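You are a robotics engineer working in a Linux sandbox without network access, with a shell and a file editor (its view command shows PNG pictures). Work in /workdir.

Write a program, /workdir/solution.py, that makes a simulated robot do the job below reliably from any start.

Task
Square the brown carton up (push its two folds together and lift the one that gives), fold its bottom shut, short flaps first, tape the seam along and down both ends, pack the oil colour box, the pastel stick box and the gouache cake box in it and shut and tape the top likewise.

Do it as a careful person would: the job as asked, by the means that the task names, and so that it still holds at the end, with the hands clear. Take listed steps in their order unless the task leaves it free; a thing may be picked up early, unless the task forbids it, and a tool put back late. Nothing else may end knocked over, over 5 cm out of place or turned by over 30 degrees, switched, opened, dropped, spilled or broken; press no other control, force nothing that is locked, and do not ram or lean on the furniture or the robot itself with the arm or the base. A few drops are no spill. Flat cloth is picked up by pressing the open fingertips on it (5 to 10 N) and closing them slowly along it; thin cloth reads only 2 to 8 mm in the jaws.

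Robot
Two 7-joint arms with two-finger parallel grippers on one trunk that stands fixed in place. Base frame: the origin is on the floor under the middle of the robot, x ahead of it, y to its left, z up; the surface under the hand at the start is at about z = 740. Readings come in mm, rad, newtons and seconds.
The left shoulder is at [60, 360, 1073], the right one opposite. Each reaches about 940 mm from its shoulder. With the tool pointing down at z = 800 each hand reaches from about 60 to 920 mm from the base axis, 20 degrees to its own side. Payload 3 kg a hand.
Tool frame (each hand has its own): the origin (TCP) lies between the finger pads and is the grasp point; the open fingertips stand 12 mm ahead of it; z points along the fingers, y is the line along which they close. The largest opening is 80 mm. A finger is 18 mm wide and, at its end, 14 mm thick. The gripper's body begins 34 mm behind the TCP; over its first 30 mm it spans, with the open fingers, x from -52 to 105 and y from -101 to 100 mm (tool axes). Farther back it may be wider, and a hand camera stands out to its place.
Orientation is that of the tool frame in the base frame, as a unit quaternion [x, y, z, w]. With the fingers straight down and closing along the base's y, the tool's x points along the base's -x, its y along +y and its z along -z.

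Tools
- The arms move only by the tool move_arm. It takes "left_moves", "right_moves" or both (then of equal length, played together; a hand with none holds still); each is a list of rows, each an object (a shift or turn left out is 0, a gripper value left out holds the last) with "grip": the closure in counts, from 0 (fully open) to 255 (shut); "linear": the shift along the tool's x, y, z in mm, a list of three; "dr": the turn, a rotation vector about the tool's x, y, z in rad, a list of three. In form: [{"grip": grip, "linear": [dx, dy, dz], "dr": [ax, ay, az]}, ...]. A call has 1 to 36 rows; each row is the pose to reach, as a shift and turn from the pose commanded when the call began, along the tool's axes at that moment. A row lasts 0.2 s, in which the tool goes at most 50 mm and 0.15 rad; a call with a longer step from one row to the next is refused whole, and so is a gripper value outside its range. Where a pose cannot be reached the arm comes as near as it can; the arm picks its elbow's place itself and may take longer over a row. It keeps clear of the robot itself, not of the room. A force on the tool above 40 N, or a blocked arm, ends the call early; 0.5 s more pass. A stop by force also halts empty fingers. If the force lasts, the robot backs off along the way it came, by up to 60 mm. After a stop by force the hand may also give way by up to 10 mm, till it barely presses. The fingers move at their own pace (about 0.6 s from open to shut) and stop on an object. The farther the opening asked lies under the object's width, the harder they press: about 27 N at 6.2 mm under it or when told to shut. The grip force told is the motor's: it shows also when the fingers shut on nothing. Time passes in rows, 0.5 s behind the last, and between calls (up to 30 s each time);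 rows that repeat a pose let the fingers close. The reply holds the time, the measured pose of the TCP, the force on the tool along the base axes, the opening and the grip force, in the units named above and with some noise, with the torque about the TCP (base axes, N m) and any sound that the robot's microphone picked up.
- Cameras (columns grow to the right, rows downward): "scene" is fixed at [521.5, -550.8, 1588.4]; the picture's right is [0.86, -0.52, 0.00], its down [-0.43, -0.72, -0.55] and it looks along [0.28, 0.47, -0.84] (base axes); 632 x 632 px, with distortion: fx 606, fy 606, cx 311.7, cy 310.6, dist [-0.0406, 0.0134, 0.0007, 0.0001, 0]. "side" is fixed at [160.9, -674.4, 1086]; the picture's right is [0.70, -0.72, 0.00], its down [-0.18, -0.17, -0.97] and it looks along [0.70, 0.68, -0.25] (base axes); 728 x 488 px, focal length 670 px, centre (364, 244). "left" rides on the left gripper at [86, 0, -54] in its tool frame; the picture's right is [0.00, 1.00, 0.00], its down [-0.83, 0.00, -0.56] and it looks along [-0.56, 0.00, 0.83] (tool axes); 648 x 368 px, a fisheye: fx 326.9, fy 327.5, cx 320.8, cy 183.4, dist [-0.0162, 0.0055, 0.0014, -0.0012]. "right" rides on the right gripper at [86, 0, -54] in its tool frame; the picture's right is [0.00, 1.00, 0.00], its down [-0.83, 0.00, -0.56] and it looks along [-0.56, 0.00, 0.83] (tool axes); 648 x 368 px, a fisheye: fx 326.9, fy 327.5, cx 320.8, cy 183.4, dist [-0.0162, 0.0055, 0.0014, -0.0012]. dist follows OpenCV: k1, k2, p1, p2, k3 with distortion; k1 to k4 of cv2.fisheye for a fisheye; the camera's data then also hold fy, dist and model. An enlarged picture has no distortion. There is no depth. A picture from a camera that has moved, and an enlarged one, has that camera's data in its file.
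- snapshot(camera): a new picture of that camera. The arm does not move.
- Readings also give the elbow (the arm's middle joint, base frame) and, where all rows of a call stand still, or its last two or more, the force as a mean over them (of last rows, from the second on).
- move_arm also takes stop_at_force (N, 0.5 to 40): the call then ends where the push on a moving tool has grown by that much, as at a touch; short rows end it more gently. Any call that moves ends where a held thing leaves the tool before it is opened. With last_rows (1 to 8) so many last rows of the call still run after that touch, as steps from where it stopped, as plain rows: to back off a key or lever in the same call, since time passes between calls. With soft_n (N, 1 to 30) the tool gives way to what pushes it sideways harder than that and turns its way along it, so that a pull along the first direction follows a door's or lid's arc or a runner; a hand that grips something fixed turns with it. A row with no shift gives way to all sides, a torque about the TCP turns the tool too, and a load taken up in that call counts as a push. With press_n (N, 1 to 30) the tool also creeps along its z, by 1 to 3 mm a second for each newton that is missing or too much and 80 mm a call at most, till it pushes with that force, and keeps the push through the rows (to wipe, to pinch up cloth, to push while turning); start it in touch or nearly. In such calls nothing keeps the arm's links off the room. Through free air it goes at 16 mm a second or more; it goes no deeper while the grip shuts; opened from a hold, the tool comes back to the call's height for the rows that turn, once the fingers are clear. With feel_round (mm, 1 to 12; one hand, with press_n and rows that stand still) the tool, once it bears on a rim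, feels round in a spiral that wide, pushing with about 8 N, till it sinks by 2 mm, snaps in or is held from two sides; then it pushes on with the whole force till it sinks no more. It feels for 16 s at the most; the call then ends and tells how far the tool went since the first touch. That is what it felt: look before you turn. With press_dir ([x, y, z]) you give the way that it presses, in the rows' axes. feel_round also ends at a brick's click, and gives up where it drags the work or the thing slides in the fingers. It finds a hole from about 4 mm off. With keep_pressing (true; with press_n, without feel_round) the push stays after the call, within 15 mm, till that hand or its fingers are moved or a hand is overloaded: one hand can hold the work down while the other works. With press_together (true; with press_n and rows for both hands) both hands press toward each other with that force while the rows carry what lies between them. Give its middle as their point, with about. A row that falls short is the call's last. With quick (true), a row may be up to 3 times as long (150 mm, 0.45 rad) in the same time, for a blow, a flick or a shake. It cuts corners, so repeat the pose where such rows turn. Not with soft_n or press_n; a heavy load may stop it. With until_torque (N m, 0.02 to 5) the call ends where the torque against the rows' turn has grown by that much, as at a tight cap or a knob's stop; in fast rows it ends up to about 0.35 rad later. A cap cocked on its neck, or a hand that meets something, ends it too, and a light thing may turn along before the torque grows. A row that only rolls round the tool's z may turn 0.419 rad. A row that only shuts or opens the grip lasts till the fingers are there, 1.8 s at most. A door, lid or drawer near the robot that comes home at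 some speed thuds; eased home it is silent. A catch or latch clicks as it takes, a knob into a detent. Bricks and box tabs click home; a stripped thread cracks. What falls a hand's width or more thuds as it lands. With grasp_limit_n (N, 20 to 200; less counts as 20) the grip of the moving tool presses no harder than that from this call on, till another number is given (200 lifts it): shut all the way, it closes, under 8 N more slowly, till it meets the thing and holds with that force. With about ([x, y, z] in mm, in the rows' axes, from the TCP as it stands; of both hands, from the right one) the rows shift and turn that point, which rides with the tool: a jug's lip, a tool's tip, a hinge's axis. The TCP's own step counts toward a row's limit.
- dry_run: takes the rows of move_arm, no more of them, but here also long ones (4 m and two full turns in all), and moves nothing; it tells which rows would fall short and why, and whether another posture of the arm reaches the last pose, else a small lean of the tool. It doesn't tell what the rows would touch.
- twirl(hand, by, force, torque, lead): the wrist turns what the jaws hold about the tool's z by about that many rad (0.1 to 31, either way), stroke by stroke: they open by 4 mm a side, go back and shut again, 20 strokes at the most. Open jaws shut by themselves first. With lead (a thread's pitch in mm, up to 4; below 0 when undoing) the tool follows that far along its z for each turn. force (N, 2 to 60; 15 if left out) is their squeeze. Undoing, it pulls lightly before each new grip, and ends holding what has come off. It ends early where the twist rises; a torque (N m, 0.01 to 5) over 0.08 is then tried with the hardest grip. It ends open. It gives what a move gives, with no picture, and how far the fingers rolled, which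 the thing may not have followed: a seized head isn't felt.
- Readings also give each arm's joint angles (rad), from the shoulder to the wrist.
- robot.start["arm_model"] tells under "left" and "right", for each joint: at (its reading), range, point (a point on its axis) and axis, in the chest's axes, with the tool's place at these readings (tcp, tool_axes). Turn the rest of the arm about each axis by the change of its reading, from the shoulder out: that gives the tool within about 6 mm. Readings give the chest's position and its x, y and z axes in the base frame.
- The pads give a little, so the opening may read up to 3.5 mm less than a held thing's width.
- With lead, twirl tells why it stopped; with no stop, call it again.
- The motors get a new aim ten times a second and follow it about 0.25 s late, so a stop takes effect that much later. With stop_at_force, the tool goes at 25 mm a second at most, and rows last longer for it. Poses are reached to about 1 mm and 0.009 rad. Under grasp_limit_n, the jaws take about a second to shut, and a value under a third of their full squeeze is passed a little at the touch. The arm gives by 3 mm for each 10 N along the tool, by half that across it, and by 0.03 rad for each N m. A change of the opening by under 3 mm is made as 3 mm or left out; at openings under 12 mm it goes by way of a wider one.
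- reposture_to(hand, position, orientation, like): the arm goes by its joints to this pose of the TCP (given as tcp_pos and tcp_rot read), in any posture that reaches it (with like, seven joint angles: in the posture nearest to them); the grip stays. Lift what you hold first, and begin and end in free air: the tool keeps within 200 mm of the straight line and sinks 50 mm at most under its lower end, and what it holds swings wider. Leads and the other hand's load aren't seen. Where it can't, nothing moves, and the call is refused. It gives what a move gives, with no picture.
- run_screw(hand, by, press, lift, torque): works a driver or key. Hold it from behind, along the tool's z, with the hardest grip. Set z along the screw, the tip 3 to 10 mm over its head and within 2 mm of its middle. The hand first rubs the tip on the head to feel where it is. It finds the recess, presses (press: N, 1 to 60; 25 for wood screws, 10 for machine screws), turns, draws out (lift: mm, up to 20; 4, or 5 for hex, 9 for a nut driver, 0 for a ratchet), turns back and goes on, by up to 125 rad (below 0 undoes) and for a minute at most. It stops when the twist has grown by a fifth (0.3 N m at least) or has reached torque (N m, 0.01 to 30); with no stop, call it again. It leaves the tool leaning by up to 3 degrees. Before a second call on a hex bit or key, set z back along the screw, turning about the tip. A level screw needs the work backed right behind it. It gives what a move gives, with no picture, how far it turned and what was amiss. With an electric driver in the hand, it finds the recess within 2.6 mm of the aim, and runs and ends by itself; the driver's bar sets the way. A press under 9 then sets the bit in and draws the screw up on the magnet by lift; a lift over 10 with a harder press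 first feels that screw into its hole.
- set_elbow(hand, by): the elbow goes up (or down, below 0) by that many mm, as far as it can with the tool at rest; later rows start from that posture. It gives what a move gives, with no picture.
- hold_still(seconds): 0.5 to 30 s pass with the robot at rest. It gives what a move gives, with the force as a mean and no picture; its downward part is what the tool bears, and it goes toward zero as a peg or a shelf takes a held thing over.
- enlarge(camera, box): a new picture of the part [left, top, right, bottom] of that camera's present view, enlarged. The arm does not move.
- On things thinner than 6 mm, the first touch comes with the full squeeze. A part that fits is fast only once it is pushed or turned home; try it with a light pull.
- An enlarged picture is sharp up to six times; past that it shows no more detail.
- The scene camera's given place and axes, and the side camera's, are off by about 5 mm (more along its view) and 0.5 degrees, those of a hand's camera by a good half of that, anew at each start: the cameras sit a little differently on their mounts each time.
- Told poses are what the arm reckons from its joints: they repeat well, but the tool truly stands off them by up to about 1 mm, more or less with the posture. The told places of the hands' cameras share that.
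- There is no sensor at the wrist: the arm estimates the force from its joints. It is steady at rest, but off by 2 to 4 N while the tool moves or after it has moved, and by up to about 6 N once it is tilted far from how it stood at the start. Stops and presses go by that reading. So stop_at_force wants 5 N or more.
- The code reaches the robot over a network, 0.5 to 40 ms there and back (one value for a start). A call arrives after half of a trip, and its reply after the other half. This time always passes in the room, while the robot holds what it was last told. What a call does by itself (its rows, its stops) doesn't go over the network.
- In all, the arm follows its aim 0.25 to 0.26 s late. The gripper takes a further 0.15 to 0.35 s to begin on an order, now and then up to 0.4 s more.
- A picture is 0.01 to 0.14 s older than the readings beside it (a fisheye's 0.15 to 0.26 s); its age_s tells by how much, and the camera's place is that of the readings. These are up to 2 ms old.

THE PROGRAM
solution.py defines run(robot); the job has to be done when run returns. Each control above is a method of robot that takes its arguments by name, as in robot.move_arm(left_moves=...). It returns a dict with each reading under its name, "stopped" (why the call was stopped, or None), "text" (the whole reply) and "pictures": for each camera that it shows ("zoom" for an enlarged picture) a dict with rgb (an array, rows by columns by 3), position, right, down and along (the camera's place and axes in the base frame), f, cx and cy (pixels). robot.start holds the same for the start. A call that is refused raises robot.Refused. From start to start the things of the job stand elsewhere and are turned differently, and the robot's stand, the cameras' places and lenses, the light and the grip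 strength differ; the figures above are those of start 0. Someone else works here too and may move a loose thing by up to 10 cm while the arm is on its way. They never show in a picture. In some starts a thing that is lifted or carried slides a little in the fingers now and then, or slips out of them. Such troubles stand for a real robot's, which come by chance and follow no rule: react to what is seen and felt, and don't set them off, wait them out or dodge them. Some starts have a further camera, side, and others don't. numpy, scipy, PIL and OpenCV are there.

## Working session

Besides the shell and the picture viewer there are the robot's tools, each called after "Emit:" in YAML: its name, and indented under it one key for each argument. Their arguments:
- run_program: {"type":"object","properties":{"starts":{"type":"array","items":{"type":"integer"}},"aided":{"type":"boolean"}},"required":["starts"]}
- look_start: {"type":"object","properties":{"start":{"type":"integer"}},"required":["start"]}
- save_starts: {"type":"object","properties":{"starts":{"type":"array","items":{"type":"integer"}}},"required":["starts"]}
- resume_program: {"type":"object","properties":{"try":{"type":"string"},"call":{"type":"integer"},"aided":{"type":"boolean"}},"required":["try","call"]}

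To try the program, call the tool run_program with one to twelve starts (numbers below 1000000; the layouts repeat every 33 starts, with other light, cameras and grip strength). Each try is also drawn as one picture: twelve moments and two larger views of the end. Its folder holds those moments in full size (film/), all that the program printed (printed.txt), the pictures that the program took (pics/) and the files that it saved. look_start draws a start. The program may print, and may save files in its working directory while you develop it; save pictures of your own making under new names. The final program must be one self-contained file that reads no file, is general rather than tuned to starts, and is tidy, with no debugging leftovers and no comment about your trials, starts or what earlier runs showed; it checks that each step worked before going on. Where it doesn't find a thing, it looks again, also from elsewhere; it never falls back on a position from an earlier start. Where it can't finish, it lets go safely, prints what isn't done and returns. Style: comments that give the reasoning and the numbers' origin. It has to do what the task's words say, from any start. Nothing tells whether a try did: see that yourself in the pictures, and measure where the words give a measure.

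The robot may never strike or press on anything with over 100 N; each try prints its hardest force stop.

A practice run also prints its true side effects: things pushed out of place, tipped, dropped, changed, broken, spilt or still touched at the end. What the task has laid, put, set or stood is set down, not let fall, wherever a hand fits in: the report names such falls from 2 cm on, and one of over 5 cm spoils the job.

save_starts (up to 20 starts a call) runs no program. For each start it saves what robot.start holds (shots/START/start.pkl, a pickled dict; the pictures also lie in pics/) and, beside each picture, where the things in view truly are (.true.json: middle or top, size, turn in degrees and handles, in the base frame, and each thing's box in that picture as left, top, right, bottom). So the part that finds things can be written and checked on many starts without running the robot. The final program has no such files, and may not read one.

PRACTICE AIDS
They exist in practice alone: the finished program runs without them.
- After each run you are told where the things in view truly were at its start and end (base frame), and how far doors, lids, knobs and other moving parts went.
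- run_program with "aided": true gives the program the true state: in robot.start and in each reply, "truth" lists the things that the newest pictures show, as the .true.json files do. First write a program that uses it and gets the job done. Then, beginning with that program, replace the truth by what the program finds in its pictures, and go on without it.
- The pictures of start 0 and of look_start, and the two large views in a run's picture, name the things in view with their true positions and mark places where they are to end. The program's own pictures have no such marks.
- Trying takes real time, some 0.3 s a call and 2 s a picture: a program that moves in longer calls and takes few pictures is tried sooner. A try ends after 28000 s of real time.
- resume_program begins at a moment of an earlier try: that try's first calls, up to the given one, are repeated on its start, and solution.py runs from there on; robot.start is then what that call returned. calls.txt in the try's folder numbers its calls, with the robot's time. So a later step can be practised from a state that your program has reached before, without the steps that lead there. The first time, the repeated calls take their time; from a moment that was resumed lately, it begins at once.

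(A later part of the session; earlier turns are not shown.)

```bash
cd /workdir; sed -n 1,470p src/c_steps.py
```

```text
# ---------------------------------------------------------------- room on the bench

def outline(place, length, width, spacing=8.0):
    """Points all over a rectangle."""
    x, y = np.meshgrid(*(np.linspace(-s / 2, s / 2, int(s / spacing) + 2) for s in (length, width)))
    return place.origin + np.column_stack([x.ravel(), y.ravel(), 0 * x.ravel()]) @ place.turn.T


def clearance(points, rectangles):
    """The least distance, seen from above, from the points to any (place, length, width)."""
    gaps = [np.linalg.norm(np.maximum(np.abs(place.local(points)[:, :2]) - vec(length, width) / 2, 0), axis=1).min()
            for place, length, width in rectangles]
    return min(gaps, default=1e3)


PACK_LEAN = 22.0       # at this lean the hand, 166 across camera and motor, passes between the spread flaps
PACK_OFFSET = 9.0      # and this far toward its camera from the carton's middle it has equal room on both sides
SHELF = 250.0          # boxes wait left of this y, clear of the flat carton and of the hands that turn it over


class Job:
    """The steps of the task. Each looks before it acts and checks what it did."""

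    def __init__(self, robot):
        self.arms = Arms(robot)
        self.eyes = Eyes(robot, self.arms)
        self.edge = self.left_end = self.spot = self.laid = self.ready = None
        self.flat = self.sleeve = self.carton = None      # the carton while it is flat, lies open, stands
        self.gun = self.gun_astray = None                 # the gun's own place, and where to look if it is not there
        self.boxes = {}                                   # those that are not packed yet
        self.squeeze = 19.0                               # mm by which each hand pushes into its fold: about 28 N
        self.passes = 0                                   # of the gun over the seam at hand
        self.doubts = []                                  # what was given up on, for the report

    def survey(self):
        self.edge, self.left_end, self.flat, self.gun, self.boxes = self.eyes.survey()
        # The carton is to stand near the front edge, away from the instruction card, and about 670 from the right
        # shoulder: that arm has to reach its far end, and to have room for the gun before its near one.
        x = max(self.edge + 123, 628)
        self.spot = Place(vec(x, np.interp(x, (628, 673), (-20, -52)), 0), -6.0)
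        self.laid = Place(vec(max(self.edge + 115, 660), -12, TABLE), 0.0)       # flat, with one fold before each hand
        # The gun is raised and laid down here. If it slips it topples about 200 onward, which is still within reach.
        self.ready = Place(vec(max(self.edge + 90, 640), -470, GUN_LEVEL), 10.0)

    def back_off(self):
        """Sets down what the hands hold and takes them out of the way, so that a step can begin afresh."""
        arms = self.arms
        if self.gun and self.gun_astray is self.gun:
            self.gun_astray = Place(arms.aim['right'][0], 0.0)
        for hand in HANDS:
            if arms.holding[hand] == 'gun':
                with suppress(Trouble):
                    arms.shift(hand, max(self.carton.origin[2] + 260 - arms.aim[hand][0][2], 0) * UP, step=25)
                    self.return_gun()
            if arms.holding[hand]:
                with suppress(Trouble):
                    arms.shift(hand, (TABLE + 14 - arms.aim[hand][0][2]) * UP, step=5, until_force=7)
                arms.holding[hand] = None
                arms.grip(hand, min(arms.opening(hand) + 25, 80))
            with suppress(Trouble):       # straight up if it can: flaps that rise with the fingers would go along sideways
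                back = -arms.aim[hand][1][:, 2]
                arms.shift(hand, 70 * (UP if back[2] > 0.6 else back), step=12)
            with suppress(Trouble):
                arms.park(hand)

    # ------------------------------------------------------------ boxes

    def obstacles(self, but):
        things = [(place, *BOXES[name][:2]) for name, place in self.boxes.items() if name != but]
        return things + ([(self.flat, *FLAT_SIZE)] if self.flat else [])

    def box_grasp(self, name, lean, offsets):
        """The left hand's grasp across a box with most room for the fingers: (position, yaw, room), or None."""
        box, (_, width, _) = self.boxes[name], BOXES[name]
        best = None
        for yaw in (box.yaw, box.yaw + 180):
            joint = wrap(yaw - bearing(box.origin - SHOULDER['left']), -45)
            for offset in offsets:
                hand = Place(Place(box.origin, yaw).at(-offset, 0, -3), yaw)     # pads on the upper 15 mm of the box
                if not -198 < joint < 108 or not all(
                        in_reach('left', hand.at(0, 0, z), pointing_down(yaw, lean)) for z in (0, 100)):
                    continue
                fingers = np.vstack([outline(Place(hand.at(0, s * (width / 2 + 19), 0), yaw), 22, 20) for s in (-1, 1)])
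                room = clearance(fingers, self.obstacles(name))
                score = min(room, 8) - 0.1 * abs(offset) - 0.005 * abs(joint + 90)
                if best is None or score > best[0]:
                    best = (score, hand.origin, yaw, room)
        return best and best[1:]

    def any_grasp(self, name):
        for lean in (0.0, PACK_LEAN):
            grasp = self.box_grasp(name, lean, (0, 12, -12, 24, -24))
            if grasp and grasp[2] > 2:
                return lean, (0, 12, -12, 24, -24)
        return None

    def hold_gently(self, width):
        """Shuts the left hand to just under a box's width, which is gentler on the paints than any limit on the force."""
        for under in (4, 7.5):            # the deeper one is for a box that has given
            self.arms.grip('left', width - under, limit=20)
            if self.arms.last['left_grasp_force'] > 5:
                return self.arms.opening('left') < width + 2
        return False

    def pick(self, name, lean, offsets):
        """Lifts a box with the left hand. Tells how the hand's yaw and place relate to the box; None if it failed."""
        arms, (_, width, _) = self.arms, BOXES[name]
        for _ in range(4):
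            grasp = self.box_grasp(name, lean, offsets)
            if not grasp:
                return None
            position, yaw, _ = grasp
            arms.travel('left', position + 100 * UP, yaw, lean, opening=width + 20)
            expected, self.boxes[name] = self.boxes[name], self.eyes.box(name, self.boxes[name])
            if np.linalg.norm(self.boxes[name].origin - expected.origin) < 15:
                break
        grasp = self.box_grasp(name, lean, offsets)
        if not grasp or grasp[2] < 1:
            return None
        position, yaw, _ = grasp
        arms.trim('left')
        arms.travel('left', position + 32 * UP, yaw, lean)
        if not arms.go('left', (position, None), step=10, until_force=10):
            if self.hold_gently(width):
                arms.holding['left'] = name
                with suppress(Slipped):
                    arms.go('left', (position + 45 * UP, None), step=15)
                    return Place(self.boxes[name].origin, yaw).local(position)
            arms.grip('left', width + 20)
        arms.go('left', (position + 100 * UP, None))
        self.boxes[name] = self.eyes.box(name, self.boxes[name])
        return None

    def release(self, name, position):
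        """Lowers the held box the last bit, gently in case it sits lower in the fingers than thought, and lets go."""
        self.arms.go('left', (position, None), step=5, until_force=7)
        self.arms.holding['left'] = None
        self.arms.grip('left', BOXES[name][1] + 14)

    def shelf_place(self, name):
        """The nearest place on the left that leaves room round the box for the open fingers."""
        length, width, height = BOXES[name]
        gap = self.left_end + 10          # the next bench, which is as high, begins 20 from this one
        places = [Place(vec(x, y, TABLE + height), 0.0) for y in np.arange(SHELF + 5, SHELF + 300, 10)
                  for x in np.arange(self.edge + 85, 795, 20) if abs(y - gap) > width / 2 + 2]
        return next(p for p in places if clearance(outline(p, length - 20, width + 60), self.obstacles(name)) > 22)

    def is_shelved(self, name):
        box = self.boxes[name]
        grasp = self.box_grasp(name, PACK_LEAN, (PACK_OFFSET,))
        return outline(box, *BOXES[name][:2])[:, 1].min() > SHELF - 35 and grasp and grasp[2] > 5

    def shelve(self, name, lean, offsets):
        held = self.pick(name, lean, offsets)
        if held is None:
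            return
        target = self.shelf_place(name)
        yaw = 180.0 if lean or wrap(self.arms.yaw('left') + 90, 45) < 0 else 0.0
        position = Place(target.origin, yaw).at(*held)
        try:
            self.arms.travel('left', position + 45 * UP, yaw, lean)
            self.arms.go('left', (position + 12 * UP, None), step=20)
            self.release(name, position)
            self.boxes[name] = target
        except Slipped:
            self.boxes[name] = Place(self.arms.pose('left')[0] * vec(1, 1, 0) + target.origin[2] * UP, 0.0)
        self.arms.go('left', (self.arms.aim['left'][0] * vec(1, 1, 0) + 870 * UP, None), opening=80)
        self.boxes[name] = self.eyes.box(name, self.boxes[name])

    @staticmethod
    def fingertip(point, heading):
        """The shut fingers' tip on a point, leaning back by 40 degrees, which reaches 90 farther than upright ones."""
        rotation = pointing_down(heading + 180, 40)
        return point - TIP * rotation[:, 2] + FINGER * rotation[:, 0], rotation

    def drag(self, hand, begin, end, heading, press=3.5):
        """Slides a thing by a point on its top. 3.5 mm give about 8 N; the fingers' friction is twice the bench's."""
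        arms = self.arms
        arms.travel(hand, self.fingertip(begin + 25 * UP, heading)[0], heading + 180, 40, opening=2)
        arms.trim(hand)
        for point, above, step in ((begin, 6, 8), (begin, -press, 2.5), (end, -press, 15), (end, 30, 20)):
            arms.go(hand, self.fingertip(point + above * UP, heading), step=step)

    def draw_nearer(self, name):
        """Slides a box that cannot be grasped toward the left shoulder, or out of a jam, under a leaning fingertip."""
        arms, box = self.arms, self.boxes[name]

        def plan():
            others, options, size = self.obstacles(name), [], BOXES[name][:2]
            for hand in HANDS:
                heading = bearing(box.origin - SHOULDER[hand])
                # The finger goes on its middle if it can, else as near to its nearest corner as the finger's width lets it.
                corner = box.turn @ (np.sign(box.local(SHOULDER[hand])) * vec(size[0] / 2 - 18, size[1] / 2 - 13, 0))
                offset = 0 * corner if in_reach(hand, *self.fingertip(box.origin, heading)) else corner
                if not in_reach(hand, *self.fingertip(box.origin + offset, heading)):
                    continue
                start_gap = min(clearance(outline(box, *size), others), 6)
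                for direction in range(0, 360, 15):
                    for distance in range(15, 200, 15):
                        end = Place(Place(box.origin, direction).at(distance, 0), box.yaw)
                        points = outline(end, *size)
                        gap = clearance(points, others)
                        if (gap < max(start_gap, 1) or not in_reach(hand, *self.fingertip(end.origin + offset, heading))
                                or points[:, 0].min() < self.edge + 15 or end.origin[0] > box.origin[0] + 5):
                            break
                        far = np.linalg.norm((end.origin - SHOULDER['left'])[:2])
                        options.append((max(far, 745) - 2 * min(gap, 45) + 0.05 * distance + 20 * (hand == 'right'),
                                        hand, heading, offset, end))
            if not options:
                raise Trouble(f'the {name} can be neither grasped nor slid')
            return min(options, key=lambda option: option[0])[1:]

        hand, heading, offset, _ = plan()
        arms.park('left' if hand == 'right' else 'right')
        arms.travel(hand, Place(box.origin + offset, heading).at(-80, 0, 110), heading + 180, 20, opening=80)
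        box = self.boxes[name] = self.eyes.box(name, box, hand)
        planned, heading, offset, end = plan()
        if planned == hand:
            self.drag(hand, box.origin + offset, end.origin + offset, heading)
            arms.travel(hand, Place(end.origin + offset, heading).at(-80, 0, 110), heading + 180, 20, opening=80)
            self.boxes[name] = self.eyes.box(name, end, hand)
        if hand == 'right':
            arms.park('right')

    def clear_bench(self):
        """Puts the boxes aside: the carton needs their room, and some lie too far off to be taken as packing needs."""
        for _ in range(14):
            waiting = sorted((name for name in self.boxes if not self.is_shelved(name)),
                             key=lambda name: np.linalg.norm(self.boxes[name].origin - SHOULDER['left']))
            if not waiting:
                return self.arms.park('left')
            ready = [name for name in waiting if self.any_grasp(name)]
            if ready:
                self.shelve(ready[0], *self.any_grasp(ready[0]))
            else:
                self.draw_nearer(waiting[0])
        raise Trouble('the boxes could not be put aside')

    # ------------------------------------------------------------ from flat to standing

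    def lay_out_flat(self):
        """Slides and turns the flat carton into place under the right hand's fingertips."""
        arms, target = self.arms, self.laid
        for _ in range(8):
            self.flat = flat = self.eyes.flat(self.flat)
            turn = wrap(target.yaw - flat.yaw)
            if np.linalg.norm(flat.origin - target.origin) < 18 and abs(turn) < 4:
                return
            turn = np.clip(1.25 * turn, -120, 120)     # it lags behind the fingers' turn by about a quarter
            yaw = 20 - turn / 2
            arms.travel('right', flat.at(0, 0, 60), yaw, opening=80)
            arms.trim('right')
            press = (12.4 + TIP - 6) * UP             # 6 mm into its top layer are about 14 N
            arms.go('right', (flat.origin + press + 10 * UP, None), step=12)
            arms.go('right', (flat.origin + press, None), step=2)
            # Its corners swing 222 out, so a large turn is made near the front edge, away from the instruction card.
            pivot = target.origin if abs(turn) < 25 else vec(self.edge + 125, target.origin[1], TABLE)
            arms.go('right', (pivot + press, None), (None, pointing_down(yaw + turn / 2)),
                    (None, pointing_down(yaw + turn)), (target.origin + press, None), step=20, turn=5)
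            arms.shift('right', 60 * UP)
            self.flat = target
        raise Trouble('the flat carton could not be slid into place')

    def press_flat(self, angle, goal):
        """A half open sleeve is too limp to be lifted by its folds: presses it flat again and slides it to the goal."""
        def on_top(wall, angle, above):
            cos, sin = cos_sin(angle)
            return wall.pose(vec(0, 40 - WIDTH * cos, WIDTH * sin + 2 * CARD + TIP + above), DOWN)

        arms, sleeve = self.arms, self.sleeve
        arms.travel('right', on_top(sleeve, angle, 50)[0], sleeve.yaw, opening=80)
        arms.trim('right')
        arms.go('right', *(on_top(sleeve, a, -2) for a in np.linspace(angle, 6, 8)), step=10)
        arms.go('right', on_top(sleeve, 2, -5), step=2)
        arms.go('right', on_top(goal, 2, -5), on_top(goal, 15, 0), on_top(goal, 30, 0), on_top(goal, 30, 60), step=15, turn=5)
        self.sleeve = goal

    def square_up(self, angle):
        """Pushes the folds together, lifts the one that gives, and opens the sleeve from this angle to past square.

        A crease springs back to about half of its largest bend, so the sleeve is opened far past 90. For that it
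        rests on its lower middle crease as a diamond; its two lower walls rise by `left` and `right` degrees.
        """
        arms = self.arms
        crease = Place(self.sleeve.at(0, -LENGTH / 2, 3.5), self.sleeve.yaw)

        def finger(hand, left, right, press, above=0.0):
            folds = {'left': LENGTH * vec(0, *cos_sin(left)), 'right': WIDTH * vec(0, *cos_sin(180 - right))}
            inward = unit(folds['right'] - folds['left']) * OUTWARD[hand]
            # Past 40 degrees the hand leans out, or its body would meet the upper wall that rises beside it.
            lean = max(0, (right if hand == 'left' else left) - 40)
            rotation = pointing_down(-90 * OUTWARD[hand], -lean)
            on_side = rotation @ vec(FINGER + 3, 0, -9.5 if hand == 'left' else -6)    # the fold bulges by 3
            return crease.pose(folds[hand] + on_side + press * inward + above * UP, rotation)

        def level(angle, press):
            cos, sin = cos_sin(angle)
            left = np.degrees(np.arctan2(WIDTH * sin, LENGTH + WIDTH * cos))
            return left, angle - left, press

        # Both fingers of a hand stand within the 88 mm that the short walls are high.
        arms.travel_together({hand: (finger(hand, 0, angle, -14, 70)[0], crease.yaw - 90 * OUTWARD[hand], 0)
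                              for hand in HANDS}, opening=37)
        arms.trim(*HANDS)
        arms.both(finger, (0, angle, -14, 40))
        if arms.both(finger, (0, angle, -14, 5), step=8, until_force=12):
            raise Trouble('the fingers came down on something, not beside the folds')
        arms.both(finger, (0, angle, -14), step=2.5)
        if self.flat:
            arms.both(finger, (0, 1, self.squeeze), step=5)
            arms.both(finger, (2.5, 1, self.squeeze), (5, 2, self.squeeze), step=4)
            arms.both(finger, (8, 6, 14), level(40, 6), step=10)
            if (arms.force('left') - arms.force('right')) @ crease.turn[:, 1] / 2 > 14:
                arms.both(finger, (3, 2, 3), (0, 1, -14), (0, 1, -14, 70), step=10)
                self.squeeze = min(self.squeeze + 2.5, 23.5)      # the hands stop at 40 N
                return
        else:
            arms.both(finger, (0, angle, 5), (0, 40, 6), level(45, 6), step=6)
        arms.both(finger, *(level(a, np.interp(a, (60, 105), (4, 2))) for a in (60, 90, 105, 120, 131)), step=10)
        # Ease it down on its long wall while its spring still holds it between the fingers.
        arms.both(finger, (36, 80, 2), (28, 72, 2), (19, 67, 2), (10, 64, 2), step=10, turn=4)
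        arms.both(finger, (9, 64, -12), (9, 64, -35, 10), (9, 64, -45, 50), step=10)

    def stand_up(self, angle):
        """Takes the lying sleeve by its upper bottom flap and stands it bottom up, with the seam away from the robot."""
        arms, sleeve = self.arms, self.sleeve
        cos, sin = cos_sin(angle)
        level = rot('y', -90) @ pointing_down(90)           # pointing away from the robot, closing up and down
        depth = 26.0
        grasp = vec(-WALL / 2 - FLAP + depth, -WIDTH * cos, WIDTH * sin + 5)
        arms.travel('right', sleeve.at(-110, -120, 260), 90, opening=50)
        arms.go('right', sleeve.pose(grasp + vec(-65, -100, 70), rot('y', -45) @ pointing_down(90)),
                sleeve.pose(grasp + vec(-60, 0, 0), level))
        arms.go('right', sleeve.pose(grasp, level), step=20)
        arms.grip('right', 0, limit=20)
        if not 1.5 < arms.opening('right') < 6:
            arms.grip('right', 50)
            raise Trouble('the flap was missed')
        arms.holding['right'] = 'carton'
        # It is still 17 out of square. The first short flap will square it, which turns it by that and shifts it.
        place = Place(self.spot.at(-3, -20), self.spot.yaw + 15)
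        foot = place.at(-21, -SIDE + 3, RIM_INVERTED + FLAP - depth)
        arms.go('right', sleeve.pose(grasp + 80 * UP, level), step=30)
        arms.go('right', (vec(foot[0] - 30, 30, 1020), rot('y', -45) @ pointing_down(90)),
                (vec(foot[0] + 15, -20, 1015), pointing_down(90)), (foot + 35 * UP, pointing_down(place.yaw)), step=35, turn=6)
        arms.go('right', (foot - 8 * UP, None), step=5, until_force=7)
        arms.holding['right'] = None
        arms.grip('right', 34)
        arms.shift('right', 80 * UP)
        self.carton = Standing(place.at(0, 0, RIM_INVERTED), place.yaw, -17.0)

    def erect(self):
        for _ in range(9):
            if self.carton:
                return self.look()
            angle = 2.0
            if self.sleeve:
                self.sleeve, angle = self.eyes.lying(self.sleeve)
                self.flat = Place(self.sleeve.at(0, -WIDTH / 2), self.sleeve.yaw) if angle < 9 else None
                self.arms.park(*HANDS)
            if self.flat:
                self.lay_out_flat()
                self.sleeve, angle = Place(self.flat.at(0, WIDTH / 2), self.flat.yaw), 1.0
            goal = Place(self.laid.at(0, WIDTH / 2), self.laid.yaw)
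            if angle > 60:
                self.stand_up(angle)
                continue
            if angle > 32 or not self.sleeve.is_near(goal, 24, 8):
                self.press_flat(angle, goal)
            else:
                self.square_up(max(angle - 2, 1))       # a finger that is too low still meets the raised fold
            self.arms.park(*HANDS)
        raise Trouble('the carton does not open')

    # ------------------------------------------------------------ shutting an end

    def look(self, flaps=None, hands=HANDS):
        """Measures the standing carton anew; flaps are the angles that they should have by now."""
        if flaps is not None:
            self.carton.flaps = vec(*flaps)
        self.carton = self.eyes.standing(self.carton, hands)
        return self.carton

    def make_way(self, for_hand):
        other = 'right' if for_hand == 'left' else 'left'
        self.arms.go(other, (self.carton.at(-50, OUTWARD[other] * 260, 200), None))

    def crease_short_flap(self, hand):
        """Bends the near (left hand) or far (right hand) short flap in to 120, so that it stays at about 60.

        The empty carton slides under half a newton, so the fingertips bear down on the flap's edge as they lead it.
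        The hand works 33 off the middle, where a long flap passes between its body and its camera.
        """
        arms, carton, side = self.arms, self.carton, OUTWARD[hand]
        index = 0 if hand == 'left' else 1
        across = rot('z', carton.skew)
        hinge = vec(-side * END, 0, -SHORT_DROP) + across @ vec(0, side * 33, 0)
        rotation = pointing_down(-90 * side)

        def on_edge(angle, above=0.0):
            cos, sin = cos_sin(angle)
            press = np.interp(angle, (20, 45), (3, 0))
            point = across @ vec(side * (FLAP * sin - CARD / 2 * cos - 4), 0, FLAP * cos + CARD / 2 * sin)
            return carton.pose(hinge + point + (TIP - press + above) * UP, rotation)

        begin = carton.flaps[index]
        if begin < 30:
            self.make_way(hand)
            arms.travel(hand, on_edge(begin, 35)[0], carton.yaw - 90 * side, opening=2)
            arms.trim(hand)
            arms.go(hand, on_edge(begin, 8), step=20)
            arms.go(hand, *(on_edge(a) for a in np.linspace(begin, 90, 13)), step=8)
            arms.go(hand, *(on_edge(a, 4) for a in (75, 60, 45)), on_edge(45, 80), step=20)
            flaps = carton.flaps.copy()
            flaps[index] = 45
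            carton.origin = carton.at(0, -1.5 * carton.skew)
            carton.yaw, carton.skew = carton.yaw + carton.skew, 0.2 * carton.skew
            carton = self.look(flaps)
        # A second stroke, on its face, bends it further. Deeper, the camera's stalk would meet the long flap.
        def on_face(angle, above=0.0):
            cos, sin = cos_sin(min(angle, 90))
            inward = 54 * sin - CARD / 2 * cos - 14        # the shut fingers are 28 thick; their inner edge leads
            below = 27 * cos_sin(max(angle - 90, 0))[1]    # and past 90 their outer one, 27 from the hinge
            return carton.pose(vec(-side * (END - inward), side * 33, -SHORT_DROP)
                               + (54 * cos + CARD / 2 * sin - below + TIP + above) * UP, rotation)

        begin = carton.flaps[index]
        self.make_way(hand)
        arms.travel(hand, on_face(begin, 60)[0], carton.yaw - 90 * side, opening=2)
        arms.trim(hand)
        arms.go(hand, on_face(begin, 10))
        arms.go(hand, *(on_face(a) for a in (*np.linspace(begin, 90, 5), 128)), step=8)
        arms.go(hand, on_face(90), on_face(70, 3), on_face(55, 10), on_face(55, 90), step=25)
        flaps = carton.flaps.copy()
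        flaps[index] = 60
        self.look(flaps)

    def slide(self, way, half, height, lean, clear, squeeze):
        """Comes down on both sides of the carton, squeezes it, and slides it from Place to Place along the way."""
        arms, begin, end = self.arms, way[0], way[-1]

        def pusher(hand, place, out, above=0.0):
            rotation = pointing_down(-90 * OUTWARD[hand], -lean)
            corner = vec(0, OUTWARD[hand] * (half + CARD / 2 + out), self.carton.origin[2] - place.origin[2] + height + above)
            return place.pose(corner - TIP * rotation[:, 2] + FINGER * rotation[:, 0], rotation)

        arms.travel_together({hand: (pusher(hand, begin, clear, 90)[0], begin.yaw - 90 * OUTWARD[hand], -lean)
                              for hand in HANDS}, opening=80)
        arms.trim(*HANDS)
        arms.both(pusher, (begin, clear, 45), step=25)
        if arms.both(pusher, (begin, clear), step=10, until_force=12):
            raise Trouble('the fingers came down on the carton, not beside it')
        arms.both(pusher, (begin, 0), (begin, -squeeze), step=6)
        stations = [Place(a.origin + (b.origin - a.origin) * k, a.yaw + (b.yaw - a.yaw) * k) for a, b in zip(way, way[1:])
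                    for k in np.linspace(0, 1, int(abs(b.yaw - a.yaw) / 5) + 2)[1:]]
        arms.both(pusher, *((place, -squeeze) for place in stations), step=12)
        arms.both(pusher, (end, 15), step=8)
        arms.both(pusher, (end, 25, 70))

    def centre(self):
        """Takes the long flaps between both hands, which sets them upright, and slides the carton to its spot."""
        carton = self.carton
        clear = 22 - 65 * np.sin(np.radians(min(carton.flaps[2:].min(), 0)))
        # The flaps come to bear on the short flaps' edges: about 2 degrees in if those stand, 6 if they are creased.
        self.slide([carton, self.spot], SIDE, 60, 25, clear, 11 if carton.flaps[:2].min() > 45 else 8)
        self.carton = Standing(self.spot.origin + carton.origin[2] * UP, self.spot.yaw, carton.skew, carton.flaps)
        self.look([*carton.flaps[:2], 0, 0])
```

```bash
cd /workdir; sed -n 470,911p src/c_steps.py; cat src/d_run.py
```

```text
    def slide_shut(self, *way, by_ends=False):
        """Slides the carton by its walls, so that the two that are held come to lie along each Place's x in turn."""
        carton, goal = self.carton, way[-1]
        # 3.5 mm give about 7 N, twice what the packed carton weighs.
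        self.slide([Place(carton.origin, carton.yaw - 90 * by_ends), *way], END if by_ends else SIDE, -25, 8, 18, 3.5)
        self.carton = Standing(vec(*goal.origin[:2], carton.origin[2]), goal.yaw - 90 * by_ends, carton.skew, carton.flaps)
        self.look()

    def slide_to_spot(self):
        """The walls slip along between the fingers, so to come nearer or go farther the carton is slid aslant."""
        carton, spot = self.carton, self.spot
        (ahead, aside, _), slant = spot.local(carton.origin), carton.yaw - spot.yaw
        if not -20 < ahead < min(20, 685 - spot.origin[0]) or abs(slant) > 25:       # farther, its far end is out of reach
            slant = slant if abs(slant) > 25 else 40
            turned = Place(carton.origin, spot.yaw + slant)
            across = turned.at(0, np.clip(ahead / cos_sin(slant)[1], -90, 90))
            self.slide_shut(turned, Place(across, turned.yaw), Place(across, spot.yaw), spot)
        elif abs(aside) > 12 or abs(slant) > 5:
            self.slide_shut(spot)

    def turn_round(self):
        """Turns the shut carton until its far end is the near one, in two strokes of up to 90 degrees."""
        pivot = Place(self.spot.at(-8, 0), 52.0)       # in this slant both arms reach their ends of it equally well
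        self.slide_shut(pivot)
        self.slide_shut(pivot, by_ends=True)

    def fold_long_flaps(self):
        """Folds the long flaps flat, one after the other. They come back to about 50, and keep the short ones down.

        They jam on the short flaps' edges unless those lie flat, so the left hand holds both of those down at first.
        Their creases take 0.45 N m, so they too are led by their edges, under about 12 N.
        """
        arms, carton = self.arms, self.carton
        near, far, right, left = carton.flaps

        def on_edge(hand, angle, press):
            side, (cos, sin), reach = OUTWARD[hand], cos_sin(angle), FLAP + 1 - press
            rotation = pointing_down(-90 * side, -42)
            # The right hand works toward the far end, past the left one. The edge rolls over the fingertips by 9.
            point = vec(35 - 35 * side, side * (SIDE - reach * sin + CARD / 2 * cos), reach * cos + CARD / 2 * sin)
            return carton.pose(point - rotation @ vec(np.interp(angle, (40, 90), (2, -7)), 0, TIP), rotation)

        def lead(hand, begin, end):
            angles = np.linspace(begin, end, int(abs(end - begin) / 8) + 2)
            arms.go(hand, *(on_edge(hand, a, np.interp(a, (24, 60), (4.5, 0))) for a in angles), step=7)

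        def take_up(hand, begin, end):
            arms.travel(hand, on_edge(hand, begin, -60)[0], carton.yaw - 90 * OUTWARD[hand], -42, opening=2)
            arms.trim(hand)
            arms.go(hand, on_edge(hand, begin, -10))
            lead(hand, begin, max(begin, end))

        def let_go(hand):
            arms.go(hand, *(on_edge(hand, a, 0) for a in (78, 68, 58)), on_edge(hand, 45, -4), on_edge(hand, 35, -15), step=10)
            arms.shift(hand, -100 * arms.aim[hand][1][:, 2])

        self.make_way('left')
        if right < 30:
            between = FLAP * (cos_sin(near)[1] - cos_sin(far)[1]) / 2
            arms.travel('left', carton.at(between, 33, 120), carton.yaw - 90, opening=80)
            arms.trim('left')
            arms.go('left', (carton.at(between, 33, 62), None))
            arms.go('left', (carton.at(between, 33, 35), None), (carton.at(0, 33, 9), None), step=12)
        take_up('right', right, 40)
        if right < 30:
            arms.go('left', (carton.at(0, 36, 60), None), (carton.at(0, 40, 110), None), (carton.at(0, 120, 150), None))
        lead('right', max(right, 40), 88)
        take_up('left', left, 60)           # meanwhile the right hand's pressure keeps the carton from sliding
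        let_go('right')
        lead('left', max(left, 60), 88)
        let_go('left')
        self.look([88, 88, 50, 50])

    def hold_seam(self):
        """Presses both long flaps flat at the near end, a fingertip on each, with the hand leaning out of the gun's way."""
        arms, carton = self.arms, self.carton
        rotation = pointing_down(0, -30)

        def at_height(z):
            return carton.pose(vec(-92, 0, z) - rotation @ vec(FINGER, 0, TIP), rotation)

        cos, sin = cos_sin(carton.flaps[2:].min())
        arms.travel('left', at_height(FLAP * cos + 50)[0], carton.yaw, -30, opening=max(2 * (SIDE - FLAP * sin) + 24, 46))
        arms.trim('left')
        arms.go('left', at_height(FLAP * cos + 10))
        arms.go('left', at_height(min(FLAP * cos + 5, 20)), step=8)
        arms.go('left', at_height(-5), step=5, opening=46)      # about 18 N
        self.look([90, 90, 90, 90], ['right'])

    # ------------------------------------------------------------ taping

    def open_bench(self, heading):
        """Where the roll of a gun that points this way has room, with the handle over the bench and within reach."""
        return vec(self.edge + 155 + 60 * cos_sin(heading)[0], -430, 0)

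    def tumble_gun(self, roll, rest, part):
        """Draws the gun by that part to the free middle of the bench and turns it there; then draws it on to its
        place if it lies on its plate, or else rolls it a quarter turn toward that, far enough for it to tip over."""
        arms, azimuth = self.arms, bearing(roll.origin - SHOULDER['right'])
        yaw = wrap(roll.yaw, azimuth + 45)
        reverse = 180 * (abs(yaw - azimuth - 45) > 140)       # where the last joint ends, the hand goes the other way round
        yaw = wrap(yaw + reverse, azimuth + 45)
        goal = yaw + 90 if reverse else self.gun.yaw
        tip = 85 if rest[2, 2] < -0.9 else 50 * rest[1, 2]
        ahead = max((rest @ (part - GUN_ROLL))[0], 0)
        pitch = 0 if ahead > 30 else 15       # this keeps the hand off the bench; at the nose it would take it out of reach

        def hand(point, heading, share=0.0, above=5.0):
            tilt = rot('z', heading) @ rot('y', pitch * share) @ rot('x', tip * share)
            turn = tilt @ rot('z', reverse) @ rest
            return gun_on_bench(point, turn) + turn @ part + above * UP, tilt @ DOWN

        def in_the_open(heading, share=0.0):
            nearer = vec(ahead * max(cos_sin(heading + reverse)[0], 0), 0, 0)
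            return hand(self.open_bench(heading + reverse) - nearer, heading, share)

        grasp = hand(roll.origin, yaw, above=2)[0]
        arms.travel('right', grasp * vec(1, 1, 0) + 1000 * UP, yaw, opening=80)
        arms.go('right', (grasp + 60 * UP, None), step=25)
        arms.trim('right')
        if not arms.go('right', (grasp, pointing_down(yaw)), step=10, until_force=12):
            arms.grip('right', 0)
            if arms.opening('right') > 15:
                way = [hand(roll.origin, yaw), *map(in_the_open, np.linspace(yaw, goal, 16))]
                if not reverse:
                    way += [in_the_open(goal, share) for share in np.linspace(0.1, 1, 10)] if tip else [
                        hand(self.gun.at(*GUN_ROLL), goal, above=2)]
                arms.holding['right'] = 'fallen gun'
                with suppress(Slipped, OutOfReach):       # it is just above the bench, and may be let go anywhere
                    arms.go('right', *way, step=25, turn=6)
                arms.holding['right'] = None
                self.gun_astray = Place(self.open_bench(goal + reverse), 0.0)
        arms.grip('right', 80)
        arms.shift('right', -90 * arms.aim['right'][1][:, 2], step=15)

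    def fetch_gun(self):
        """If the gun has fallen, brings it back to its place and onto its plate."""
        arms = self.arms
        for _ in range(12):
            if not self.gun_astray:
                return
            arms.park(*HANDS)
            roll, rest = self.eyes.fallen_gun(self.gun_astray)
            self.gun_astray, turn, carton = roll, roll.turn @ rest, self.carton
            gun, is_flat = Place(gun_on_bench(roll.origin, turn), roll.yaw), abs(rest[2, 2]) > 0.9
            # On edge it is taken by what stands highest, or the hand's body would meet that.
            middle = GUN_ROLL * vec(1, 1, 0)
            part = GUN_BUTT if is_flat else max((GUN_BUTT, GUN_ROLLER, middle + 35 * turn[2]), key=lambda p: turn[2] @ p)
            grasp, way = gun.origin + turn @ part, (self.open_bench(roll.yaw) - roll.origin) * vec(1, 1, 0)
            swept = np.vstack([outline(Place(place + k * way, roll.yaw), *size) for k in np.linspace(0, 1, 8)
                               for place, size in ((gun.origin, (307, 125)), (grasp, (224, 204)))])
            blocked = clearance(swept, [(carton, 2 * END, 2 * SIDE)]) < 15
            if rest[2, 2] > 0.9 and gun.is_near(self.gun, 25, 12):
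                self.gun_astray = None
            elif blocked and self.carton_aside():
                continue
            elif in_reach('right', grasp, pointing_down(0)) and not (blocked and is_flat):
                self.tumble_gun(roll, rest, part)
            else:
                heading = bearing(roll.origin - SHOULDER['right'])
                if is_flat:               # by the roll, its near rim or the handle, whichever the finger gets to
                    tops = [Place(roll.origin, heading).at(-near, 0, 56) for near in (25, 45)] + [grasp + 18 * UP]
                else:
                    tops = [Place(grasp, heading).at(-near, 0, 15) for near in (0, 10, 20)]
                top = next((top for top in tops if in_reach('right', *self.fingertip(top, heading))),
                           min(tops, key=lambda top: np.linalg.norm(top - SHOULDER['right'])))
                arms.travel('right', Place(top, heading).at(-150, 0, 180), heading + 180, 20)
                self.drag('right', top, top + way * min(250 / np.linalg.norm(way), 1), heading, 5)
                self.gun_astray = Place(arms.aim['right'][0], 0.0)
        raise Trouble('the tape gun could not be brought back')

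    def carton_aside(self):
        """Slides the carton to the left, as far as the boxes allow. Tells whether that was left to do, and worked."""
        if self.carton.origin[1] > 80:
            return False
        try:
            self.slide_shut(Place(vec(self.carton.origin[0], 100, 0), self.spot.yaw))
        except Trouble:                   # the gun lies where the fingers would go
            self.back_off()
            self.look()
            return False
        return True

    def gun_raised(self, share, place=None):
        """The right hand's pose as it rolls the gun up from its side, about its nose, which stays on the bench.

        Lifted flat, the gun would twist in the fingers under its own weight. The handle rises by 26 degrees, to keep
        the hand's body off the bench, and swings toward the carton, to keep the wrist within reach.
        """
        place, foot = place or self.ready, GUN_ROLLER + (TABLE - GUN_LEVEL) * UP
        turn = rot('z', place.yaw - 47 * share) @ rot('y', 26 * share) @ rot('x', 72 * share)
        return place.at(*foot) + 9 * np.hypot(*turn[2, :2]) * UP + turn @ (GUN_GRIP - foot), turn @ DOWN

    def grasp_gun(self):
        arms = self.arms
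        self.gun_astray = self.gun
        arms.travel('right', self.gun.at(*GUN_GRIP) + 190 * UP, self.gun.yaw, opening=44)
        gun = self.eyes.gun(self.gun)
        if not gun or not gun.is_near(self.gun, 35, 15):
            raise Trouble('the tape gun is not in its place')
        grasp = gun.at(*GUN_GRIP)
        arms.travel('right', grasp + 45 * UP, gun.yaw)
        arms.trim('right')
        if not arms.go('right', (grasp, pointing_down(gun.yaw)), step=10, until_force=20):
            arms.grip('right', 0)       # the roller is 183 from the fingers: they need all their force
        if not 18 < arms.opening('right') < 26:
            arms.grip('right', 44)
            raise Trouble('the handle was missed')
        arms.holding['right'] = 'gun'
        arms.go('right', self.gun_raised(0.05, gun), self.gun_raised(0.05), step=25)

    def return_gun(self):
        """Carries the gun low round the carton, sets its nose down, rolls it onto its side and slides it home."""
        arms, upright = self.arms, self.gun_raised(1)
        position, rotation = arms.aim['right']
        arms.go('right', (vec(position[0], min(position[1], self.carton.origin[1] - 190), position[2]), None),
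                (upright[0] + 50 * UP, upright[1]), step=35, turn=7)
        arms.go('right', *map(self.gun_raised, np.linspace(1, 0.05, 10)), self.gun_raised(0.05, self.gun), step=20)
        arms.go('right', self.gun_raised(0, self.gun), step=3, until_force=8)
        arms.holding['right'] = self.gun_astray = None
        arms.grip('right', 44)
        arms.shift('right', 150 * UP)

    def tape(self):
        """Draws the gun along the seam and down the near wall, and tips it onto its blade.

        The tape takes hold from about 5 N on. The handle prises the jaws open at 0.028 N m for each newton of their
        force, so the gun is aimed at the card along its own length. At the far wall there is no room for that: there
        it hangs, and only a strong grip can begin the strip on that wall. The roller is lifted round the edges, on
        which it would jam; the tape spans those few millimetres by itself.
        """
        arms, was_shut = self.arms, self.carton.flaps.min() > 80
        self.hold_seam()
        carton = self.carton
        wall, top, tail = END + CARD / 2, CARD / 2, 60.0
        lever = GUN_ROLLER - GUN_GRIP

        def gun_at(x, z, pitch, y=-3.0):
            turn = rot('y', pitch) @ rot('x', 90)
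            return carton.pose(vec(x, y, z) - turn @ lever, turn @ DOWN)

        def give(pitch, load):
            """The arm gives 0.3 mm/N, and through the gun's long lever 1 mm/N more across that lever."""
            across = vec(*cos_sin(pitch + 10.6)[::-1])
            return 0.3 * load + across * (across @ load)

        def rolling(x, z, normal, pitch, push=10.0, drag=3.0):
            """The roller pressed on the point (x, z), whose normal stands `normal` degrees up from +x."""
            cos, sin = cos_sin(normal)
            load = push * vec(cos, sin) + drag * vec(sin, -cos)
            return gun_at(*(vec(x, z) + ROLLER_RADIUS * vec(cos, sin) - give(pitch, load)), pitch)

        def bear_on(x, z, normal, pitch, least, tries):
            """Presses until the push is felt to be right, in case the gun sits in the fingers otherwise than thought."""
            nonlocal lever
            cos, sin = cos_sin(normal)
            unloaded = arms.force('right')
            for _ in range(tries):
                arms.go('right', rolling(x, z, normal, pitch, drag=0), step=4)
                push = (arms.force('right') - unloaded) @ carton.turn @ vec(cos, 0, sin)
                if least < push < 15:
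                    return
                deeper = np.clip(0.8 * (10 - push) * give(pitch, vec(cos, sin)) @ vec(cos, sin), -6, 5)
                lever = lever + deeper * vec(cos, 0, sin) @ rot('y', pitch) @ rot('x', 90)

        def pin(x, y, z, lean):
            rotation = pointing_down(-90, -lean)
            return carton.pose(vec(x, y, z) - rotation @ vec(FINGER, 0, TIP), rotation)

        arms.park('right')
        self.grasp_gun()
        from_far_wall = arms.last['right_grasp_force'] > 33 and not was_shut
        arms.go('right', *map(self.gun_raised, np.linspace(0.1, 1, 10)), step=20)
        low = TABLE + 30 - carton.origin[2]
        arms.go('right', (arms.aim['right'][0] + 15 * UP, None), gun_at(100, low, 35, -230), step=25, turn=7)
        begin = wall - (12 if from_far_wall else 21)       # in a weak grip the roller may hang 15 off its place
        if from_far_wall:
            arms.go('right', gun_at(134, 3 - tail, 85, -120), gun_at(134, 3 - tail, 85), step=25)
            bear_on(wall, 3 - tail, 0, 85, 3, 2)
            arms.go('right', rolling(wall, -5, 0, 85), gun_at(wall + 5, 4, 85), gun_at(wall + 9, 17, 85),
                    gun_at(begin, 21, 90), step=6)
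        else:
            # In short legs: within one the hand goes straight, so that a turning gun would dip onto the carton's edge.
            arms.go('right', *(gun_at(begin, 30, pitch, y) for pitch, y in np.linspace((45, -135), (90, -3), 8)), step=25)
        arms.heard = ''
        bear_on(begin, top, 90, 90, 7, 4)
        arms.go('right', rolling(-20, top, 90, 90), step=8)
        if 'rip' not in arms.heard:
            raise Trouble('no tape came off the roll')
        # The tape holds the flaps now. The left hand clears the seam and pins the carton down beside it.
        arms.shift('left', vec(-10, 0, 30))
        arms.go('left', carton.pose(vec(-110, 130, 90), rot('x', -25) @ pointing_down(-45)), pin(0, 110, 60, 45),
                pin(0, 56, 12, 45), opening=2)
        arms.go('left', pin(0, 56, -3, 45), step=6)
        arms.go('right', rolling(3 - wall, top, 90, 90), gun_at(-wall - 4, 17, 90), step=8)
        arms.go('right', *(gun_at(-wall - 4 - 2 * i, 17 - i, 90 - 7.8 * i) for i in range(1, 11)), step=30)
        # From the middle, with both fingertips and about 18 N, the left hand can hold the carton against the roller.
        arms.go('left', pin(0, 56, 20, 45), pin(35, 0, 15, 8), opening=80)
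        arms.go('left', pin(35, 0, -7, 8), step=6)
        arms.go('right', gun_at(-wall - 22, -9, 12), step=6)
        free = arms.force('right')
        bear_on(-wall, -9, 180, 12, 6, 3)
        arms.go('right', rolling(-wall, -tail, 180, 12, 11), step=6)
        arms.heard = ''
        arms.go('right', *(rolling(-wall, -tail, 180, pitch, 3, 0) for pitch in np.linspace(12, 44, 7)), step=15)
        for pitch in (48, 51, 54):            # the blade touches at 50; failing that, the tape tears over it on leaving
            if 'snap' not in arms.heard and free[0] - arms.force('right')[0] < 8:
                arms.go('right', rolling(-wall, -tail, 180, pitch, 4, 0), step=8, turn=2.3)
        arms.go('right', gun_at(-145, -tail, 45), step=15)
        arms.go('left', pin(35, 0, 30, 8), pin(0, 200, 120, 8))
        # Not over the floor, where a slip would lose the gun: up, and along the carton's right side.
        arms.go('right', gun_at(-145, 25, 60), gun_at(-110, 25, 60, -130), gun_at(20, low + 45, 45, -200), step=30)
        self.passes += 1
        self.return_gun()

    def shut_and_tape(self):
        """Does what the upper end needs next, as it is seen, until it is taped."""
        for _ in range(14):
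            near, far, right, left = self.carton.flaps
            near_end = far_end = False
            if min(right, left) > 80:         # nothing but tape keeps them so flat
                self.arms.park('left')
                near_end, seam, far_end = self.eyes.taped(self.carton)
                if near_end and seam and far_end:
                    break
                if self.passes > 3:
                    self.doubts.append('the tape does not show all along a seam and down both its ends')
                    break
            self.fetch_gun()
            if near_end and not far_end:
                self.slide_to_spot()
                self.turn_round()
            if min(right, left) > 35:
                self.slide_to_spot()
                self.tape()
                self.look()
            elif right > 30:
                self.fold_long_flaps()
            elif min(near, far) < 50:
                self.crease_short_flap('right' if far < 50 else 'left')
            else:
                self.centre()
                self.fold_long_flaps()
        else:
            raise Trouble('the flaps do not stay shut')
        self.passes = 0
        self.arms.park(*HANDS)

    # ------------------------------------------------------------ turning over and packing

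    def turn_over(self):
        """Squeezes the long walls between both open hands and rolls the carton end over end."""
        if self.carton.origin[2] == RIM_UPRIGHT:
            return
        self.fetch_gun()
        self.slide_to_spot()
        arms, carton, before = self.arms, self.carton, 849.0
        after = RIM_INVERTED + CARD / 2 + TABLE - before

        def palm(hand, place, height, roll, slope, out):
            side = OUTWARD[hand]
            # Camera below at first, above in the end; the wrist slopes up either way, to keep the arm off the bench.
            rotation = rot('y', roll) @ pointing_down(-90 * side, -90) @ rot('y', slope if roll < 90 else -slope)
            point = vec(0, side * (SIDE + CARD / 2 + out + FINGER * cos_sin(slope)[1]), height - place.origin[2])
            return place.pose(point - TIP * rotation[:, 2], rotation)

        arms.travel_together({hand: (carton.at(0, OUTWARD[hand] * 190, 60), carton.yaw - 90 * OUTWARD[hand], -45)
                              for hand in HANDS}, opening=80)
        arms.both(palm, (carton, before + 40, 0, 20, 60), (carton, before, 0, 10, 15))
        arms.trim(*HANDS)
        squeeze = -4.0                 # about 10 N from each side, ten times the carton's weight
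        arms.both(palm, (carton, before, 0, 10, squeeze), step=4)
        # Its corners swing 156 from the fingers' line.
        arms.both(palm, (carton, 915, 0, 0, squeeze), step=15, turn=4)
        arms.both(palm, (carton, 915, 90, 0, squeeze), (carton, 915, 180, 0, squeeze), turn=6)
        arms.both(palm, (self.spot, 860, 180, 10, squeeze), step=15, turn=3)
        arms.both(palm, (self.spot, after + 10, 180, 10, squeeze), step=15)
        arms.both(palm, (self.spot, after - 3, 180, 10, squeeze), step=4)
        arms.both(palm, (self.spot, after, 180, 10, 25), step=8)
        arms.both(palm, (self.spot, 960, 180, 10, 90), (self.spot, 1020, 91, 0, 110), (self.spot, 1020, 0, 50, 110))
        self.carton = Standing(self.spot.origin + RIM_UPRIGHT * UP, self.spot.yaw)
        self.look()

    def spread_long_flaps(self):
        """Bends both long flaps out to 52 at once, so that they stay out at over 20 and let a hand in."""
        arms, carton = self.arms, self.carton

        def spreader(hand, y, z):
            rotation = pointing_down(-90 * OUTWARD[hand], -10)
            return carton.pose(vec(0, OUTWARD[hand] * y, z) - TIP * rotation[:, 2] - FINGER * rotation[:, 0], rotation)

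        arms.travel_together({hand: (spreader(hand, 64, 110)[0], carton.yaw - 90 * OUTWARD[hand], -10)
                              for hand in HANDS}, opening=80)
        arms.both(spreader, (64, 55), step=20)
        arms.both(spreader, (75, 55), (100, 48), (122, 33), step=8)
        arms.both(spreader, (100, 48), (75, 60), (75, 110), (150, 170))
        self.look([0, 0, -23, -23])

    def put_in(self, name, floor):
        """Carries a box low to beside the carton, then up, over the flap and down onto the pile."""
        arms, carton, height = self.arms, self.carton, BOXES[name][2]
        arms.park(*HANDS)
        arms.travel('left', vec(650, 250, 1000), -110, PACK_LEAN)
        held = self.pick(name, PACK_LEAN, (PACK_OFFSET,))
        if held is None:
            return False
        yaw, level = carton.yaw - 90, vec(1, 1, 0)
        middle, beside = carton.at(0, PACK_OFFSET) * level, carton.at(0, 215) * level
        # The hand cannot go below 779 without touching the walls: the lowest box is let go 8 mm short.
        position = middle + max(779, floor + height + held[2]) * UP
        try:
            arms.travel('left', beside + arms.aim['left'][0][2] * UP, yaw, PACK_LEAN)
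            arms.go('left', (beside + 950 * UP, None), (middle + 950 * UP, None), step=35)
            arms.trim('left')
            arms.go('left', (position + 15 * UP, pointing_down(yaw, PACK_LEAN)), step=15)
            self.release(name, position)
        except Slipped:
            self.boxes[name] = Place(arms.aim['left'][0] * level + (TABLE + height) * UP, yaw)
        arms.go('left', (arms.aim['left'][0] * level + 980 * UP, None), step=25)
        box = self.eyes.packed(name, carton, floor)
        if box and np.abs(carton.local(box.origin)[:2]).max() < 70:
            return True
        self.boxes[name] = self.eyes.box(name, self.boxes[name])
        return False

    def pack(self):
        """Piles the boxes across the carton's middle: there the hand fits in, and the short flaps swing past them."""
        for _ in range(16):
            if not self.boxes:
                return self.centre()
            name = next(iter(self.boxes))
            floor = TABLE + CARD + sum(size[2] for other, size in BOXES.items() if other not in self.boxes)
            if self.carton.flaps[2:].max() > -17:
                self.spread_long_flaps()
            elif not self.is_shelved(name):
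                self.clear_bench()
            else:
                if self.put_in(name, floor):
                    del self.boxes[name]
                self.look()
        raise Trouble('the boxes could not be packed')


def run(robot):
    job = Job(robot)
    steps = [('finding the things', job.survey), ('making room', job.clear_bench), ('squaring the carton up', job.erect),
             ('shutting and taping its bottom', job.shut_and_tape), ('turning it over', job.turn_over),
             ('packing the boxes', job.pack), ('shutting and taping its top', job.shut_and_tape),
             ('putting the tape gun back', job.fetch_gun)]
    for index, (name, step) in enumerate(steps):
        for attempt in range(8):
            try:
                if attempt and job.carton:
                    job.look()
                step()
                break
            except (Trouble, robot.Refused) as trouble:
                print(f'While {name}: {trouble}')
                job.back_off()
        else:
            job.doubts += [name for name, _ in steps[index:]]
            break
    print('Not done: ' + '; '.join(job.doubts) + '.' if job.doubts else 'The carton is packed, shut and taped.')
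```

```bash
cd /workdir; sed -n 1448,1453p solution.py; ls runs | grep 088 | head -3; grep -n "stopped in row 15" runs/088_start448/printed.txt | head -2 | cut -c1-60; awk '/stopped in row 15/{print NR; exit}' runs/088_start448/printed.txt
```

```text
        if right < 30:
            arms.go('left', (carton.at(0, 36, 60), None), (carton.at(0, 40, 110), None), (carton.at(0, 120, 150), None))
        lead('right', max(right, 40), 88)
        take_up('left', left, 60)           # meanwhile the right hand's pressure keeps the carton from sliding
        let_go('right')
        lead('left', max(left, 60), 88)
088_start429
088_start430
088_start434
1:While shutting and taping its top: stopped in row 15 (left
3:While shutting and taping its top: stopped in row 15 (left
1
```

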